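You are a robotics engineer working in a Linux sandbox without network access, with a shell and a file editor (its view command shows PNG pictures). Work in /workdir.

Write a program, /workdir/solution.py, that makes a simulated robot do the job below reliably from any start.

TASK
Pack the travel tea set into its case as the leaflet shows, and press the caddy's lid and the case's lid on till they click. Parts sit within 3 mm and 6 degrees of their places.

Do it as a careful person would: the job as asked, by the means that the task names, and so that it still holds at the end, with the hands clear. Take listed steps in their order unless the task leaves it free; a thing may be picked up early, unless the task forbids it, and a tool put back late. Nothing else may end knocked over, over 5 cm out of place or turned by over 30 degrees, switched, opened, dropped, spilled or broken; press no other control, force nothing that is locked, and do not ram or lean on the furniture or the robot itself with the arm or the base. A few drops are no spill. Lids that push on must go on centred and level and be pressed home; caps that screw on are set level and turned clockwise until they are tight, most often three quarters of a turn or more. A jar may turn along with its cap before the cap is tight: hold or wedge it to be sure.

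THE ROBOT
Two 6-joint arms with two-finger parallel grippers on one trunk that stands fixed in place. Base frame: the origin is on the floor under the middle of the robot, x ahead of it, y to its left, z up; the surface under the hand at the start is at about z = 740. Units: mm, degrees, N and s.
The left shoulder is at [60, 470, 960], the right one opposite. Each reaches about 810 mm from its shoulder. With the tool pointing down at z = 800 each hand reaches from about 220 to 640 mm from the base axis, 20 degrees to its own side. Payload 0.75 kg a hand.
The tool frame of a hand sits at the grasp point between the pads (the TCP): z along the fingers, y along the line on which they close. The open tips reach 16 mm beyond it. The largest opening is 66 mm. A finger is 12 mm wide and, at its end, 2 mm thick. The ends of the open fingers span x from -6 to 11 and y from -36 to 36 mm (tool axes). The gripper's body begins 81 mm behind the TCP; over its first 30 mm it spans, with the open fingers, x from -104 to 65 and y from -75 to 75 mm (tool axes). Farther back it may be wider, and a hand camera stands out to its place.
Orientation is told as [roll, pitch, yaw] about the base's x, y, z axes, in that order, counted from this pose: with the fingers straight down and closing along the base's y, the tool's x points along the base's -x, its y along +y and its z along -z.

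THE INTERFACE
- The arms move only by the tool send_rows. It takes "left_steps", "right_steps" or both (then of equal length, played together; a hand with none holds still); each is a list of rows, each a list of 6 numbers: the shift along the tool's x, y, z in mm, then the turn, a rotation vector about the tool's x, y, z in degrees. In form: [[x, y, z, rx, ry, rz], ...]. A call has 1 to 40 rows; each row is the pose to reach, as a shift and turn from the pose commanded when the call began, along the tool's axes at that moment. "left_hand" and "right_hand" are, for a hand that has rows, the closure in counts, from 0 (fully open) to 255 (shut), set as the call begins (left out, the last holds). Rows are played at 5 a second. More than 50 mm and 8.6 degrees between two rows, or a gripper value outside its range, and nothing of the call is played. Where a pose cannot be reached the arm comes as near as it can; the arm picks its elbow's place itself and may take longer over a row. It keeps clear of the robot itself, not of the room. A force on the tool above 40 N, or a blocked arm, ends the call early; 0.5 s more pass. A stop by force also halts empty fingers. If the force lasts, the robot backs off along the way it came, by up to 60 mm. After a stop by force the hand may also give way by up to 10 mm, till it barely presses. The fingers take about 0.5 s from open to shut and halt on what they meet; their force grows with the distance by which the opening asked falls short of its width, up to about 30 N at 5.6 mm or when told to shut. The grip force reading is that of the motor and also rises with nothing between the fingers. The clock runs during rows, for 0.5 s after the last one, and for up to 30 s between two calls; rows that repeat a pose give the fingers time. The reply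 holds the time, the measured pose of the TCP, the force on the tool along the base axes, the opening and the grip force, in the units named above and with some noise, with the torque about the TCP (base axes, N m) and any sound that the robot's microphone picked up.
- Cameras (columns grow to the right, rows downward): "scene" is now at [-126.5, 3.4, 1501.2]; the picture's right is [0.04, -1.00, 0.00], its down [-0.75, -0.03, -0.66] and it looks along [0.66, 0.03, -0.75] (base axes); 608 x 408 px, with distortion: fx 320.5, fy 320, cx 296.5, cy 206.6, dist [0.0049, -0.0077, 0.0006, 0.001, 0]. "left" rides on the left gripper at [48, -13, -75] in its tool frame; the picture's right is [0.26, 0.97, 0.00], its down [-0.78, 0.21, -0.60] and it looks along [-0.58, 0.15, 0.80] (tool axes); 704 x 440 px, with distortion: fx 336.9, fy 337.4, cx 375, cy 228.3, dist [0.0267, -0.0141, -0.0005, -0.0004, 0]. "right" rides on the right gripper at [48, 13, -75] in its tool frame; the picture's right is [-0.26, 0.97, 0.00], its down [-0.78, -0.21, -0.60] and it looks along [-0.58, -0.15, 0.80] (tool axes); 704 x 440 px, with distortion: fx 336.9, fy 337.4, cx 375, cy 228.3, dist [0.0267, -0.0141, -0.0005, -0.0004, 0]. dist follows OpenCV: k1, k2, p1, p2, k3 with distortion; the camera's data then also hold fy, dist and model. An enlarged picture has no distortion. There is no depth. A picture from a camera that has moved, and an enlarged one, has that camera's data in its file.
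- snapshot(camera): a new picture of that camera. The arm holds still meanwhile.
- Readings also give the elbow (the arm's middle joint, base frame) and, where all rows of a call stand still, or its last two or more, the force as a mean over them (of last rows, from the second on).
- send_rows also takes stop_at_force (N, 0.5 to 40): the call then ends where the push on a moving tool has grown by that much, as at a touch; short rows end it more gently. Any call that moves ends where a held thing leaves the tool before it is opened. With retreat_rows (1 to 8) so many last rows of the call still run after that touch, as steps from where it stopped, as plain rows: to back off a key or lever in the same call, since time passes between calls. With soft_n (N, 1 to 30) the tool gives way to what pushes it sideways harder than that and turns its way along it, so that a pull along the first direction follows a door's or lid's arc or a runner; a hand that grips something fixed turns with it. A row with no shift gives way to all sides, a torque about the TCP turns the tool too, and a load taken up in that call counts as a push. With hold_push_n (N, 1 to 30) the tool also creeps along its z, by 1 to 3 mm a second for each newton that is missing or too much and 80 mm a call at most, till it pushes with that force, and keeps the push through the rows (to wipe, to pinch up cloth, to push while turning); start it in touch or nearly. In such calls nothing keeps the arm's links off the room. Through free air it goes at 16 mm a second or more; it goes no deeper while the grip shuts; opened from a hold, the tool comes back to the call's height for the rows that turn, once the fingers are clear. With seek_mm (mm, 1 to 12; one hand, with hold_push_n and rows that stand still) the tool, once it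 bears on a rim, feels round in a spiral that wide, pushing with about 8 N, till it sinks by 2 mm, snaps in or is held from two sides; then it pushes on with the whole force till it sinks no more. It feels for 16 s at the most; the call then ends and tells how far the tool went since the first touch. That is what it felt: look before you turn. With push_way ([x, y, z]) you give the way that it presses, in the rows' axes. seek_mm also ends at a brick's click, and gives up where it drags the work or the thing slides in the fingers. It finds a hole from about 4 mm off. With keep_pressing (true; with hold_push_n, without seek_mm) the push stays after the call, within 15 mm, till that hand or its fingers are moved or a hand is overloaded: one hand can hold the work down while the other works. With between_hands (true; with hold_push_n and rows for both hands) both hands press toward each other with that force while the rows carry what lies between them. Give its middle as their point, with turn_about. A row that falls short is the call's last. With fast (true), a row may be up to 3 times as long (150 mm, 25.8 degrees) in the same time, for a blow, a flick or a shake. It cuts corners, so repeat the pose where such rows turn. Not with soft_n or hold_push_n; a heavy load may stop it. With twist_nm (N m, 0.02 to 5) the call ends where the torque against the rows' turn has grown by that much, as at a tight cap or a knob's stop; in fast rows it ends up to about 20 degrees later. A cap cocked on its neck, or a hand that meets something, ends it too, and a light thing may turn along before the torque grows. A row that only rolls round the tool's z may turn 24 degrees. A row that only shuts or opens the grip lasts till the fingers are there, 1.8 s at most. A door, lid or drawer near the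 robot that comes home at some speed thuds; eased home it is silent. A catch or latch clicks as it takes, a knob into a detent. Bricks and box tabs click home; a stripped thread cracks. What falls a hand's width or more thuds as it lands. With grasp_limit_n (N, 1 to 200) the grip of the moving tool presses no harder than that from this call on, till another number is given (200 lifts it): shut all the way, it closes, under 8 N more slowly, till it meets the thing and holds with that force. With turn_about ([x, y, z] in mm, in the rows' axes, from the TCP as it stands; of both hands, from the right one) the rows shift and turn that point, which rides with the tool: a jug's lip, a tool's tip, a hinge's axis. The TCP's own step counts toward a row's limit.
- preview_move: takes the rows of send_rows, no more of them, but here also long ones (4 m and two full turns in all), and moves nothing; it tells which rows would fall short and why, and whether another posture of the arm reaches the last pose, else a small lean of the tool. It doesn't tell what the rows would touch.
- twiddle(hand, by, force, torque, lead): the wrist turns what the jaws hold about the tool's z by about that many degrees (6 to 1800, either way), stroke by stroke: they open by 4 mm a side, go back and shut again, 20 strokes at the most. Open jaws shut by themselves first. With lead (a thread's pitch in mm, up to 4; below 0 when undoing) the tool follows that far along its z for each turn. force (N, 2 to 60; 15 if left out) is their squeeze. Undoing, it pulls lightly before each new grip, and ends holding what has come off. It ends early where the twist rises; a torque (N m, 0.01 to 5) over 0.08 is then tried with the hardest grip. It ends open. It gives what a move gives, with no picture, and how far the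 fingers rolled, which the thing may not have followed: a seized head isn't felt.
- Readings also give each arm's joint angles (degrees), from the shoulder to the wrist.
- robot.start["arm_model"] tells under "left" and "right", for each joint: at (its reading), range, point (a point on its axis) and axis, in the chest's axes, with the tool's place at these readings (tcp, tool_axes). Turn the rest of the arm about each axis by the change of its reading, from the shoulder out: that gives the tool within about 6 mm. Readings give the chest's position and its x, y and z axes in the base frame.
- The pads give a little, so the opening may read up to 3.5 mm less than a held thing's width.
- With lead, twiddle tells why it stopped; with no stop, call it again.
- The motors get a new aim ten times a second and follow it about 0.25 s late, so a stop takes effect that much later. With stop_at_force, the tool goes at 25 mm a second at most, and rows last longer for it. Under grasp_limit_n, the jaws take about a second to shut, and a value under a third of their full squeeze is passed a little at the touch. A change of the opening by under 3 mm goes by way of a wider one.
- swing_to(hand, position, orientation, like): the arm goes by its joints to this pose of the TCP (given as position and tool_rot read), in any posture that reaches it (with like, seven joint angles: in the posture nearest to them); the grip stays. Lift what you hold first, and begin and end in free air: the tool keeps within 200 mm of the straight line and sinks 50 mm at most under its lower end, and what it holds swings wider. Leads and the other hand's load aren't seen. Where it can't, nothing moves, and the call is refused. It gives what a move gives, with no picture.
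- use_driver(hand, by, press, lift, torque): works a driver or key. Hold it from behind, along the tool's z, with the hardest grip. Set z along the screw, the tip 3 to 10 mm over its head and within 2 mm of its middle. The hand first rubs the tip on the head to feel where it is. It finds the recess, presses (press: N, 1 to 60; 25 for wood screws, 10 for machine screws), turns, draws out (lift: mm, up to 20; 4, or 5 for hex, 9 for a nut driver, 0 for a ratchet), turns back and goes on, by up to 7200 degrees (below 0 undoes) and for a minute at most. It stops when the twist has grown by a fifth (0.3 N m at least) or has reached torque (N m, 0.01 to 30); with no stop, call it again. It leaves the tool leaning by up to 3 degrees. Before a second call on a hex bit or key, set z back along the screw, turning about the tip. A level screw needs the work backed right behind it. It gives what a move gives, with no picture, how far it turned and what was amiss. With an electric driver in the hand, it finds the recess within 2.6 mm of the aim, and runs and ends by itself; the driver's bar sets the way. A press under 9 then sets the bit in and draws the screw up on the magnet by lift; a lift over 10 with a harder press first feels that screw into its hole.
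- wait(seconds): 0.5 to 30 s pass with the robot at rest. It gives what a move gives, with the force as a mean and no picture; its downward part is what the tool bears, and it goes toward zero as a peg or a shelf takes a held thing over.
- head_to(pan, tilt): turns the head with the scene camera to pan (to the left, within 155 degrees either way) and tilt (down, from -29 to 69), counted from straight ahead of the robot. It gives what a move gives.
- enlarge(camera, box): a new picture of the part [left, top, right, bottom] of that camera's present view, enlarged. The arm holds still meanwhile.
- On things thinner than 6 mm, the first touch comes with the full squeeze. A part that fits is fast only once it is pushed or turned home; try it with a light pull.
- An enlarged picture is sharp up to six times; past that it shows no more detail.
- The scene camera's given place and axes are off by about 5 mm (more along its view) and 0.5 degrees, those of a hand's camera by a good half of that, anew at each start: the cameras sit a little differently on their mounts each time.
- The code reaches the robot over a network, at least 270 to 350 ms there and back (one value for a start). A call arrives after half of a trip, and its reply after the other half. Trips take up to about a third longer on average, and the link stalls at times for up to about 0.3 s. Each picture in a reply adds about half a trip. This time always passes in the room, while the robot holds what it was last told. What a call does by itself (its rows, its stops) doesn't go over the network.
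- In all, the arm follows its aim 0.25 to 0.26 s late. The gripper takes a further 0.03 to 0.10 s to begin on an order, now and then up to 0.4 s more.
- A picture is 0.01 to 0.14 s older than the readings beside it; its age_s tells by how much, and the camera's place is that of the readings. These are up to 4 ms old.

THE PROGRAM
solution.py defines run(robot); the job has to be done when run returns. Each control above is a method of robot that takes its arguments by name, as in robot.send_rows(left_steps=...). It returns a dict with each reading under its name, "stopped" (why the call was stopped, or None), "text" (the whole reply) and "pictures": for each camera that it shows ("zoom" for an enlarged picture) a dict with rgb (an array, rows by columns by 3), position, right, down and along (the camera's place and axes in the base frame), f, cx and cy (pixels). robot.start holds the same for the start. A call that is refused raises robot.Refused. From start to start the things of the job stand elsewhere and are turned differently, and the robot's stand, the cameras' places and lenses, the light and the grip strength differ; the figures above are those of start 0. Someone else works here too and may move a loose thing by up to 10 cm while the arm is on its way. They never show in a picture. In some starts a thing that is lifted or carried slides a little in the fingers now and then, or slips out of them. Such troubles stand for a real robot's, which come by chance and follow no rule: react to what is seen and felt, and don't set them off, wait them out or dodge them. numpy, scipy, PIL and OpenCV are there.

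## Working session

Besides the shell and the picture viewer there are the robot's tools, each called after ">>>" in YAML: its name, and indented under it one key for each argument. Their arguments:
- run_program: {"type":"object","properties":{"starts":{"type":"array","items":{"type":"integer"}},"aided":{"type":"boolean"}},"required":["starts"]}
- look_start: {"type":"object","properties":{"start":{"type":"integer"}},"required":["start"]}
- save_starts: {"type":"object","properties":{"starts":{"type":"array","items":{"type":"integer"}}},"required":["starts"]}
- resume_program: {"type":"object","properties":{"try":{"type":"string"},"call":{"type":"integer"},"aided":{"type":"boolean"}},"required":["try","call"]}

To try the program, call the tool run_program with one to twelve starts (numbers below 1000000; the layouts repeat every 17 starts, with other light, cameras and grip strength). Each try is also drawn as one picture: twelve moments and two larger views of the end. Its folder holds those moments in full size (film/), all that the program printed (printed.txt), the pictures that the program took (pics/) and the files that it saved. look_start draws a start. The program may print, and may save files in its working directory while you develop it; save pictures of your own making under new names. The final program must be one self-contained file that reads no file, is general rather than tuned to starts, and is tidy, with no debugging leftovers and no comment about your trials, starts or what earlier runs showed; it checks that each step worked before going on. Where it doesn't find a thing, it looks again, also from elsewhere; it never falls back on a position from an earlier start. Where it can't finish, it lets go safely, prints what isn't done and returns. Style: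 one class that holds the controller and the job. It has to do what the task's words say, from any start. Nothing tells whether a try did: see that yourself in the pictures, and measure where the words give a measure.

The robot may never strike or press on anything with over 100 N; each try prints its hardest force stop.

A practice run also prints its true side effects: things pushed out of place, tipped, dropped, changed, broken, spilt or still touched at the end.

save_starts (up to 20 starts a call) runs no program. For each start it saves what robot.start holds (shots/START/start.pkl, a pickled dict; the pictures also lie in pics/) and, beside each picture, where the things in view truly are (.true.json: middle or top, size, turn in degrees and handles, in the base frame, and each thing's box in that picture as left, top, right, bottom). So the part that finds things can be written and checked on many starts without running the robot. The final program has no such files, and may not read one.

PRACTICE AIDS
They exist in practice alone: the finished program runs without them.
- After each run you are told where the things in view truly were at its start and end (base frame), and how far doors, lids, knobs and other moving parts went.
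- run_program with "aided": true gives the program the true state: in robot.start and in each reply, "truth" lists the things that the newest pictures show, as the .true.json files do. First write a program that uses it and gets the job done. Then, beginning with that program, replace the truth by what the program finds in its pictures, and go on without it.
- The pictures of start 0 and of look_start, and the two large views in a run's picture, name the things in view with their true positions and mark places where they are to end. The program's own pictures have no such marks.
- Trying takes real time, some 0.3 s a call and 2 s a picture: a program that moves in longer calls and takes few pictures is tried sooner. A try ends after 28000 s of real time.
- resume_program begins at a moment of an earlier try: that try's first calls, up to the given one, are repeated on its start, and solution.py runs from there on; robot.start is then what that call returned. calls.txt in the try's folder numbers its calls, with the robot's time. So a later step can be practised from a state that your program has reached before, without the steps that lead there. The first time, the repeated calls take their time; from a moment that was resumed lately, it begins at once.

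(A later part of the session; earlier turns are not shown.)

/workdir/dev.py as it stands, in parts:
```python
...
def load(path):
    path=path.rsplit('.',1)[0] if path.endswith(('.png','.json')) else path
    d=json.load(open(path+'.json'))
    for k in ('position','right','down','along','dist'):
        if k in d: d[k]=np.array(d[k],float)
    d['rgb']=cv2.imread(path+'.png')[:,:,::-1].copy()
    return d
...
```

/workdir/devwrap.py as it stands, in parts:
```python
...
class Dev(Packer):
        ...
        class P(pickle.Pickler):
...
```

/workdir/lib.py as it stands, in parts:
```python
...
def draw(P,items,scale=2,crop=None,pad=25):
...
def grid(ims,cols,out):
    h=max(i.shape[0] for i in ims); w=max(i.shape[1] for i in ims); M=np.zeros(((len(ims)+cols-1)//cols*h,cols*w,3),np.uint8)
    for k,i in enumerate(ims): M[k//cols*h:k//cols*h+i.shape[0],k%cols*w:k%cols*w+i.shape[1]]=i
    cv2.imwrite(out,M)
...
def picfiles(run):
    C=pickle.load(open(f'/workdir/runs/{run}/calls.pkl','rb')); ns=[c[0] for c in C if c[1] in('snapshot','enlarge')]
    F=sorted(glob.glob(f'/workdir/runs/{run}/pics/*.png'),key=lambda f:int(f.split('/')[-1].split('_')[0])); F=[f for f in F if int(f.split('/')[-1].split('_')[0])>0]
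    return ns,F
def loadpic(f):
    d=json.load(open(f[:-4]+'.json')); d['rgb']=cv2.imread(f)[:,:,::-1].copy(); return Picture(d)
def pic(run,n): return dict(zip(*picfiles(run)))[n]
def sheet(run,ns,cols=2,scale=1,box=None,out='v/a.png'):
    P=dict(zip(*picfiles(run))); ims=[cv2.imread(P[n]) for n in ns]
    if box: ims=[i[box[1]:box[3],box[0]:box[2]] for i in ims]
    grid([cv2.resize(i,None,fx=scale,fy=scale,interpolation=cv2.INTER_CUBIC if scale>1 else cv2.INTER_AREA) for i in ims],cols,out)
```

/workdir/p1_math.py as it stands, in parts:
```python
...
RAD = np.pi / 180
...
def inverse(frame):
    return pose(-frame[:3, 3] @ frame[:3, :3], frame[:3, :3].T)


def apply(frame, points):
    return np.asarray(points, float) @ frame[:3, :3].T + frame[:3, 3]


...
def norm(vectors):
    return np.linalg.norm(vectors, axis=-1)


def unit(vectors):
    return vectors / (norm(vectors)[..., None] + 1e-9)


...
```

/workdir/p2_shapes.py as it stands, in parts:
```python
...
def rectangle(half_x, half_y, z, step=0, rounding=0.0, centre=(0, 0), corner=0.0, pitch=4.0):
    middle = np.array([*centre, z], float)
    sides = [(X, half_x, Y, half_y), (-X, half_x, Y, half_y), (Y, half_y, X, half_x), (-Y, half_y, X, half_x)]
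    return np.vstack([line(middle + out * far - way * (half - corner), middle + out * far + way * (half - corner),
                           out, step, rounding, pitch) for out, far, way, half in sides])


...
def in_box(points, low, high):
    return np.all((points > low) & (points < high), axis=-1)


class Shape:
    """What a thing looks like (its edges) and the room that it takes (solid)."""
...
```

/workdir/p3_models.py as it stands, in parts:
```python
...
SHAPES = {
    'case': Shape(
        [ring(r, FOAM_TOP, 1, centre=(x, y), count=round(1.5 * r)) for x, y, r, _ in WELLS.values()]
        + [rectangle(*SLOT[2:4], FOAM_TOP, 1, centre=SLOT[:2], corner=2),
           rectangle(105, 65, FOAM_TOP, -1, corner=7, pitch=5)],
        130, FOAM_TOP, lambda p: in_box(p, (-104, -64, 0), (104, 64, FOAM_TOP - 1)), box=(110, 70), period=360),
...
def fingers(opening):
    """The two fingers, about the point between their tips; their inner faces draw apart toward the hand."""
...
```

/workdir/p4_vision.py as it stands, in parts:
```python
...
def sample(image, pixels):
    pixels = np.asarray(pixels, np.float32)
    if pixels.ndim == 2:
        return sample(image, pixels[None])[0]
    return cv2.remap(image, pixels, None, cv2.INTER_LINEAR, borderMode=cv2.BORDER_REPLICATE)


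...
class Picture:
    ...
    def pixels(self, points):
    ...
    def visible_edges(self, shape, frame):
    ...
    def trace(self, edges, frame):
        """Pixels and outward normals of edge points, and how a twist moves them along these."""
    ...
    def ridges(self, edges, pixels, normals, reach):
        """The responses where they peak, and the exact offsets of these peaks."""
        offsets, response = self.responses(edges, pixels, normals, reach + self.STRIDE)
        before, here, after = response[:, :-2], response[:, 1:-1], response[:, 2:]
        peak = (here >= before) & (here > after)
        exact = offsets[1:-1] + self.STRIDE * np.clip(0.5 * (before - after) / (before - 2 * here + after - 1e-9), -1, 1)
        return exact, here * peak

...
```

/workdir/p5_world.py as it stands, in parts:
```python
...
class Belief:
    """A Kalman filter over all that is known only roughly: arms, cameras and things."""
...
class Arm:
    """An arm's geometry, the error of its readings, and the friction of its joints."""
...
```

View /workdir/v/a.png

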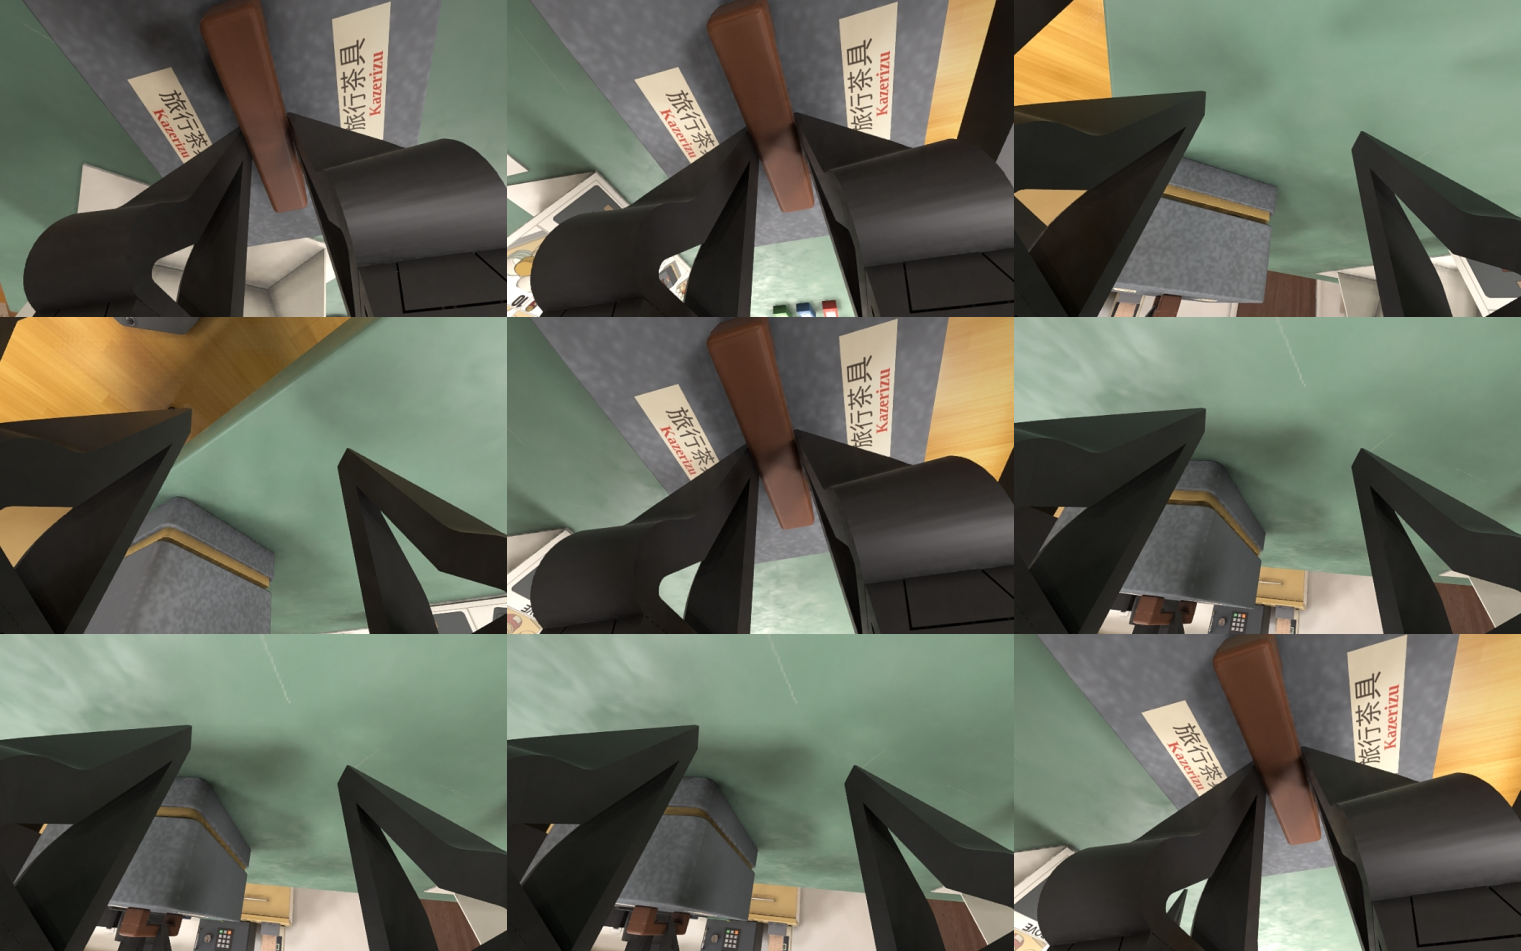

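```bash
cd /workdir && sed -i "s/    return ns,F$/    return ns,F[len(F)-len(ns):]/" lib.py && cat > t1.py <<'E'
from lib import *
run='022_start18'; S=pickle.load(open(f'runs/{run}/shots.pkl','rb')); ims=[]
side=Shape([rectangle(110,70,30,corner=9),rectangle(110,70,0.3,corner=9),rectangle(105,65,30,corner=7),rectangle(105,65,38,corner=7)],130,38,lambda p: in_box(p,(-104,-64,0),(104,64,37))|in_box(p,(-109,-69,0),(109,69,29)),box=(110,70),period=360)
for i in (0,4,6,10):
    s=S[i]; P=loadpic(pic(run,s['n'])); b=inverse(s['cam'])
    P.screens=[(fingers(s['opening']),b@s['tool'])]
    it=[(side,b@s['case'],(0,0,255))]+([(SHAPES['case lid'],b@s['lid'],(0,255,255))] if i else [])
    im=draw(P,it,scale=3)[::-1,::-1]; ims.append(im[:750,950:1700] if i!=4 else im[:750,950:1700])
grid(ims,2,'v/a.png')
E
python3 t1.py
```

```text
(no output)
```

View /workdir/v/a.png

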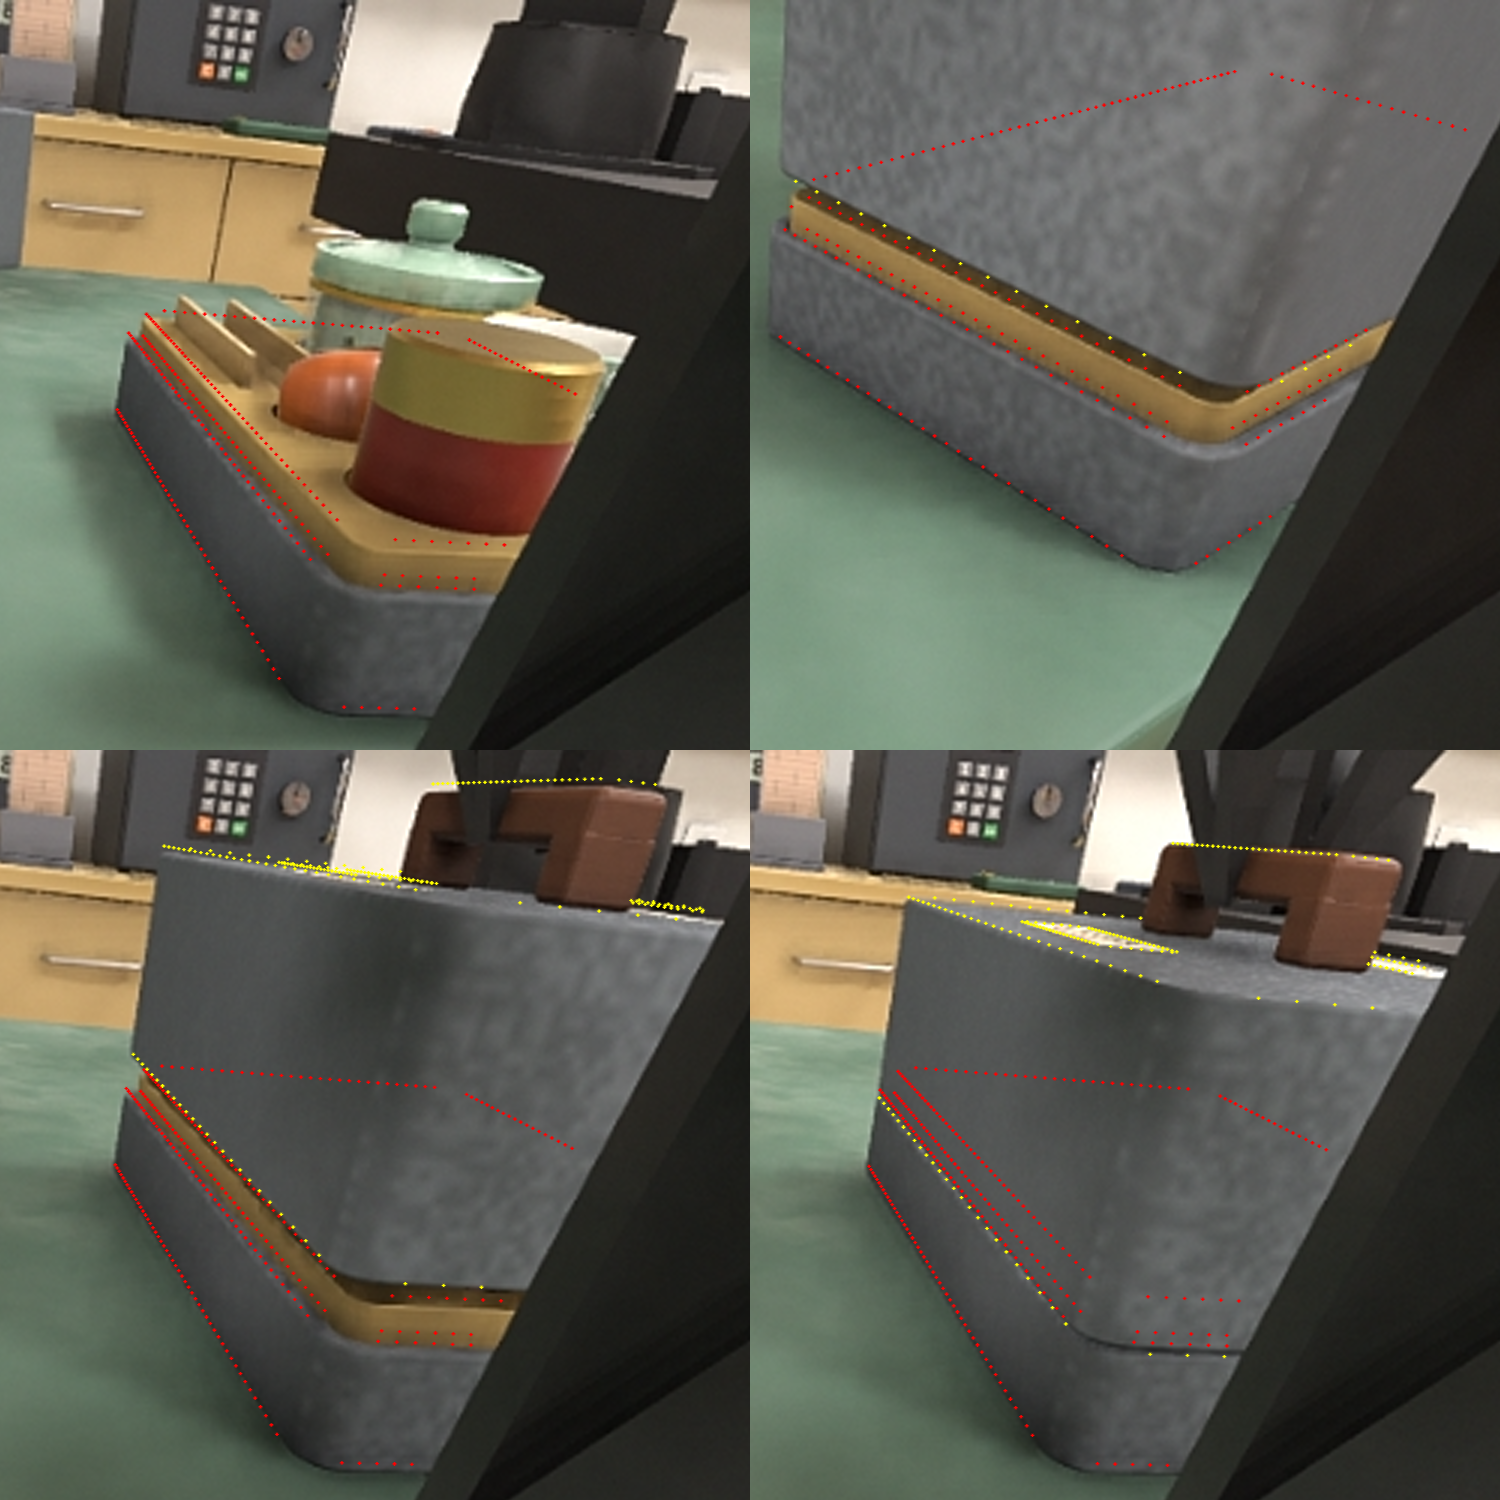

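```bash
cd /workdir && cat > t1.py <<'E'
from lib import *
run='022_start18'; S=pickle.load(open(f'runs/{run}/shots.pkl','rb'))
solid=lambda p: in_box(p,(-104,-64,0),(104,64,37))|in_box(p,(-109,-69,0),(109,69,27))
views=[]
for s in S[:3]: views.append((loadpic(pic(run,s['n'])),s['cam'],s['case'],[(fingers(s['opening']),s['tool'])]))
for st in (17,18,20,25):
    r=f'018_start{st}'; P=dict(zip(*picfiles(r))); L=[l for l in pickle.load(open(f'runs/{r}/log.pkl','rb')) if l['kind']=='case' and l['score'] and l['score']>.7 and l['n'] in P and 'zoom' not in P[l['n']]]
    for l in L[:8]: views.append((loadpic(P[l['n']]),l['cam'],l['cam']@l['fit'],[(fingers(66),l['cam']@inverse(Arm(Belief(),'left' if 'left' in P[l['n']] else 'right',pickle.load(open('shots/0/start.pkl','rb'))).camera.local))]))
print(len(views))
def score(h,z,step,vs):
    out=[]
    for P,cam,case,scr in vs:
        b=inverse(cam); P.screens=[(a,b@w) for a,w in scr]
        sh=Shape([rectangle(h+40,h,z,step,corner=10)],130,38,solid,box=(110,70),period=360); e=P.visible_edges(sh,b@case)
        eye=inverse(b@case)[:3,3]; e=e[np.sum((eye-e[:,:3])*e[:,6:9],1)>0]
        if len(e)<5: continue
        px,nm,sl=P.trace(e,b@case); ex,stg=P.ridges(e,px,nm,3); out+=list(np.max(stg*np.exp(-.5*(ex/.6)**2),1))
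    return np.mean(out) if len(out)>20 else 0
np.set_printoptions(precision=0)
for name,hs,zs in (('bottom',np.arange(68,71.1,.5),np.arange(-1,2.1,1)),('seam',np.arange(65,71.1,.5),np.arange(27,31.1,1))):
    for tag,vs in (('side',views[:3]),('top',views[3:])):
        print(name,tag,hs)
        for z in zs: print(z,100*np.array([score(h,z,0,vs) for h in hs]))
E
OMP_NUM_THREADS=1 python3 t1.py
```

```text
35
bottom side [68. 68. 69. 70. 70. 70. 71.]
-1.0 [35. 26. 24. 31. 41. 44. 41.]
0.0 [21. 31. 30. 31. 34. 38. 38.]
1.0 [ 9. 13. 17. 18. 21. 31. 43.]
2.0 [14. 15. 16. 18. 16. 13. 15.]
bottom top [68. 68. 69. 70. 70. 70. 71.]
-1.0 [ 0.  0. 25. 30.  7.  2.  5.]
0.0 [ 0.  0. 16. 36. 13.  2.  4.]
1.0 [ 0.  0. 12. 30. 25.  3.  2.]
2.0 [ 0.  0. 11. 20. 35.  6.  1.]
seam side [65. 66. 66. 66. 67. 68. 68. 68. 69. 70. 70. 70. 71.]
27.0 [46. 39. 30. 21. 16. 14. 15. 23. 35. 45. 46. 39. 28.]
28.0 [32. 45. 51. 49. 40. 30. 21. 13.  9. 13. 26. 39. 45.]
29.0 [ 3.  8. 18. 28. 38. 46. 46. 40. 31. 21. 15. 15. 20.]
30.0 [ 6.  5.  6.  9. 12. 17. 25. 31. 36. 37. 32. 28. 25.]
31.0 [13. 12. 11.  9. 10. 10.  9. 15. 22. 25. 27. 26. 24.]
seam top [65. 66. 66. 66. 67. 68. 68. 68. 69. 70. 70. 70. 71.]
27.0 [45. 22. 36. 29. 16. 15.  9.  3. 22. 42. 16.  5.  7.]
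28.0 [61. 19. 37. 33. 17. 15. 12.  3.  8. 47. 25.  5.  5.]
29.0 [63. 27. 25. 43. 22. 13. 17.  7.  2. 30. 43.  8.  3.]
30.0 [37. 53. 14. 46. 30. 12. 16. 14.  2. 10. 53. 18.  3.]
31.0 [20. 61. 21. 32. 42. 15. 12. 18.  5.  4. 38. 38.  5.]
```

```bash
cd /workdir && cat > slides.py <<'E'
from lib import *
import sys
for run in sys.argv[1:]:
    C=pickle.load(open(f'runs/{run}/calls.pkl','rb')); held={c[0]:[a[1] for a in c[4] if a[1]] for c in C}; L=pickle.load(open(f'runs/{run}/log.pkl','rb')); last=None; out=[]; n=0
    for l in L:
        if l['kind'] not in held.get(l['n'],[]): continue
        if l['fit'] is None: out.append(f"{l['n']} {l['kind']} none"); continue
        if last and last['kind']==l['kind'] and all(held.get(k) for k in range(last['n'],l['n'])):
            sh=SHAPES[l['kind']]; d=norm(apply(l['fit'],Z*sh.height/2)-apply(last['fit'],Z*sh.height/2)); a=np.arccos(min(1,l['fit'][:3,2]@last['fit'][:3,2]))/RAD; n+=1
            if (d>1.5 or a>3 or l['score']<.4) and d<60: out.append(f"{l['n']} {l['kind']} {d:.1f}mm {a:.0f}deg s{last['score']:.2f}>{l['score']:.2f}")
        last=l
    print(run,n,out)
E
python3 slides.py 018_start{17,18,20,25}
```

```text
018_start17 40 ['304 cup none', '306 cup 41.3mm 1deg s0.63>0.82', '306 cup 41.3mm 1deg s0.82>0.65', '355 cup 40.7mm 0deg s0.55>0.83', '355 cup 40.6mm 1deg s0.83>0.58', '379 cup none', '381 cup 39.3mm 0deg s0.59>0.62', '381 cup 39.3mm 0deg s0.62>0.63', '409 cup 42.7mm 0deg s0.55>0.76', '409 cup 42.7mm 0deg s0.76>0.58']
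018_start18 39 ['281 cup none', '283 cup 41.7mm 1deg s0.72>0.88', '283 cup 42.0mm 1deg s0.88>0.76', '302 cup none', '304 cup 40.2mm 1deg s0.74>0.88', '304 cup 40.2mm 1deg s0.88>0.74', '328 cup none', '330 cup 38.9mm 0deg s0.69>0.76', '330 cup 39.0mm 0deg s0.76>0.78', '352 cup none', '354 cup 38.5mm 1deg s0.73>0.69', '354 cup 38.7mm 0deg s0.69>0.76', '472 persimmon 1.9mm 1deg s0.52>0.42']
018_start20 39 ['299 cup none', '301 cup 39.5mm 0deg s0.57>0.77', '301 cup 39.4mm 0deg s0.77>0.60', '330 cup none', '332 cup 33.6mm 0deg s0.66>0.79', '332 cup 33.6mm 0deg s0.79>0.69', '362 cup none', '364 cup 43.1mm 0deg s0.59>0.83', '364 cup 43.1mm 1deg s0.83>0.63', '394 cup 45.2mm 1deg s0.62>0.73', '394 cup 45.5mm 1deg s0.73>0.64', '422 caddy 1.6mm 2deg s0.58>0.41', '547 case lid 2.3mm 1deg s0.62>0.42']
018_start25 39 ['251 cup none', '253 cup 39.0mm 1deg s0.63>0.79', '253 cup 39.0mm 1deg s0.79>0.60', '279 cup none', '281 cup 39.8mm 1deg s0.63>0.86', '281 cup 39.9mm 1deg s0.86>0.65', '306 cup none', '308 cup 39.0mm 1deg s0.60>0.72', '308 cup 39.4mm 1deg s0.72>0.66', '332 cup none', '334 cup 40.8mm 1deg s0.69>0.67', '334 cup 40.8mm 1deg s0.67>0.69']
```

```bash
cd /workdir && grep -E "^\[(41[6-9]|42[0-9]|43[0-2]|54[3-9]) " runs/018_start20/log.txt | cut -c1-170; python3 -c "
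from lib import *
ns,F=picfiles('018_start20'); print([n for n in ns if 415<n<430 or 540<n<550])
sheet('018_start20',[n for n in ns if 419<n<423 or 542<n<548][:5],3,0.62)"
```

```text
[416 641s]    width 42.0
[418 643s]     see caddy 0.63/154 [ 5.5 -5.3 0.1] t0/0
[420 648s]     see case 0.69/97 [ 0.7 -3.5 1.3] t0/0 | caddy 0.58/155 [ 0.1 -2.3 0.3] t1/1
[422 650s]     see case 0.66/75 [ 0.5 -3.4 1.2] t0/0 | caddy 0.41/155 [-0.9 -3.  4.9] t1/1
[426 657s]   lower 20 [ 0.4  0.7 -3.5 -0.   0.2 -0.1]
[427 658s]   lower 0.5 [ 0.   0.4  3.9 -0.2 -0.1 -0.1]
[431 663s]     see case 0.70/176 [ 0.5 -3.5 1.2] t0/0 | caddy 0.57/125 [-0.1 -3.2 -1. ] t1/0
[431 663s]   seated [-0.5  0.4 -2.1  0.9  1.1 75. ] 1.114839515119923
[431 663s] packed: caddy
[431 663s]   grasp caddy lid [596. 481.] left lean 5 cost 5
[543 841s]     see case lid 0.62/158 [-3.2 -6.3 0. ] t3/2
[545 845s]     see case none
[545 845s] setback: the case is not where it was
[547 849s]     see case lid 0.42/153 [-5.2 -7.3 3. ] t4/5
[418, 420, 422, 543, 545, 547]
```

View /workdir/v/a.png

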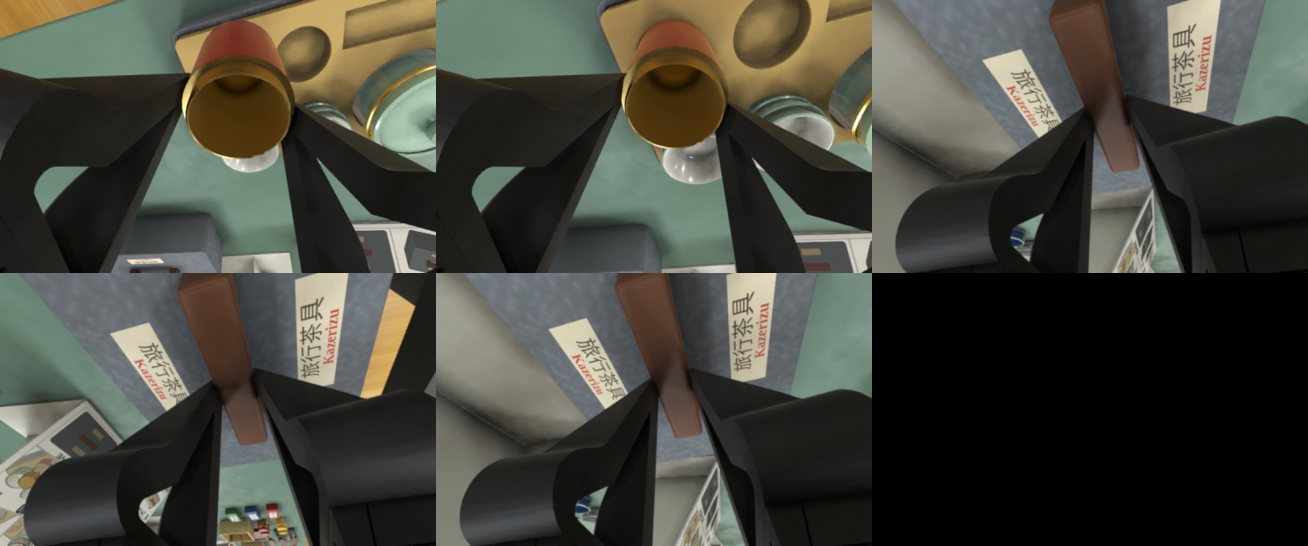

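```bash
cd /workdir && cat > t1.py <<'E'
from lib import *
def calyx(P,frame):
    middle=apply(frame,Z*15); across=unit(np.cross(middle,Y)); up=unit(np.cross(across,middle))
    flat=np.array([p for p in product(np.arange(-16,16.1),repeat=2) if norm(np.array(p))<16.5])
    pts=middle+flat@[across,up]; px=P.pixels(pts); c=np.log(sample(P.smooth,px)+5); red=c[:,0]-c[:,1]
    leaf=(red<0.4*np.percentile(red,70))&(c[:,0]<np.percentile(c[:,0],70)-0.3)
    return pts[leaf].mean(0),leaf.mean(),px[leaf]
ims=[]
for st in (17,18,20,25):
    r=f'018_start{st}'; PF=dict(zip(*picfiles(r))); C={c[0]:c for c in pickle.load(open(f'runs/{r}/calls.pkl','rb'))}
    for l in pickle.load(open(f'runs/{r}/log.pkl','rb')):
        if l['kind']=='persimmon' and l['fit'] is not None and l['n'] in PF and 'zoom' not in PF[l['n']]:
            P=loadpic(PF[l['n']]); c,share,px=calyx(P,l['fit']); f=l['fit']
            up=inverse(l['cam'])[:3,2]; mid=apply(f,Z*15); ray=unit(c); A=np.c_[up,-ray]; s=np.linalg.lstsq(A,-mid,rcond=None)[0]
            t=[t['tilt'] for t in C[l['n']][3]['truth'] if 'persimmon' in t['name']]
            print(st,l['n'],f'd{norm(mid):.0f} view{np.arccos(-up@unit(mid))/RAD:.0f} share {share:.2f} h {s[0]:.1f} miss {norm(A@s+mid):.1f}',t)
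E
python3 t1.py
```

```text
17 14 d246 view21 share 0.31 h 14.3 miss 0.1 [0]
17 20 d295 view34 share 0.26 h 13.3 miss 0.1 [0]
17 64 d175 view26 share 0.32 h 13.4 miss 0.2 [0]
17 66 d121 view23 share 0.36 h 13.5 miss 0.1 [0]
17 78 d92 view30 share 0.34 h 12.4 miss 0.1 [0]
17 80 d92 view30 share 0.34 h 12.4 miss 0.1 [0]
17 86 d167 view25 share 0.32 h 13.7 miss 0.2 [0]
17 510 d172 view37 share 0.26 h 13.4 miss 0.1 [0]
17 512 d116 view38 share 0.26 h 13.1 miss 0.2 [0]
17 523 d92 view49 share 0.17 h 12.7 miss 0.7 [0]
17 525 d92 view48 share 0.20 h 13.1 miss 0.1 [2]
17 527 d92 view49 share 0.19 h 12.8 miss 0.1 [2]
17 538 d165 view36 share 0.27 h 13.4 miss 0.2 [0]
18 12 d294 view35 share 0.25 h 13.3 miss 0.1 [0]
18 454 d181 view25 share 0.32 h 13.4 miss 0.1 [0]
18 456 d129 view20 share 0.37 h 13.5 miss 0.1 [0]
18 468 d98 view29 share 0.34 h 12.8 miss 0.2 [0]
18 470 d98 view28 share 0.34 h 13.0 miss 0.1 [1]
18 472 d98 view26 share 0.10 h 23.2 miss 1.7 [31]
18 483 d175 view21 share 0.22 h 25.1 miss 0.1 [21]
20 14 d386 view53 share 0.13 h 13.7 miss 0.7 [0]
20 500 d166 view34 share 0.28 h 13.3 miss 0.1 [0]
20 502 d116 view34 share 0.30 h 13.1 miss 0.1 [0]
20 509 d90 view47 share 0.22 h 12.9 miss 0.3 [0]
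20 511 d90 view47 share 0.22 h 12.9 miss 0.5 [2]
20 513 d90 view46 share 0.22 h 12.9 miss 0.3 [1]
20 524 d166 view33 share 0.28 h 13.5 miss 0.1 [0]
25 12 d243 view11 share 0.35 h 13.5 miss 0.1 [0]
25 14 d313 view42 share 0.22 h 13.5 miss 0.0 [0]
25 429 d174 view30 share 0.31 h 13.3 miss 0.1 [0]
25 431 d122 view30 share 0.32 h 12.9 miss 0.1 [0]
25 438 d93 view38 share 0.28 h 12.7 miss 0.0 [0]
25 440 d92 view36 share 0.27 h 13.1 miss 0.2 [2]
25 442 d92 view35 share 0.22 h 15.4 miss 0.8 [9]
25 453 d167 view27 share 0.32 h 13.5 miss 0.1 [0]
```

```bash
cd /workdir && wc -l p*.py && ls
```

```text
  109 p1_math.py
  128 p2_shapes.py
   92 p3_models.py
  236 p4_vision.py
  234 p5_world.py
  608 p6_job.py
 1407 total
__pycache__
base.py
build.sh
calib.py
dev.py
devwrap.py
dry.py
dryall.sh
e0.py
e1.py
e2.py
e3.py
e3b.py
e4.py
ed.py
exp.py
fake.py
fits004.pkl
fr.py
kin.py
lib.py
mont.py
moves.pkl
o.txt
old_p6.txt
p1_math.py
p2_shapes.py
p3_models.py
p4_vision.py
p5_world.py
p6_job.py
pics
res.py
runs
shots
show.py
slides.py
solution.py
start0
state.tmp
t1.py
t10.py
t11.py
t12.py
t13.py
t14.py
t2.py
t3.py
t4.py
t5.py
t6.py
t7.py
t8.py
t9.py
v
```

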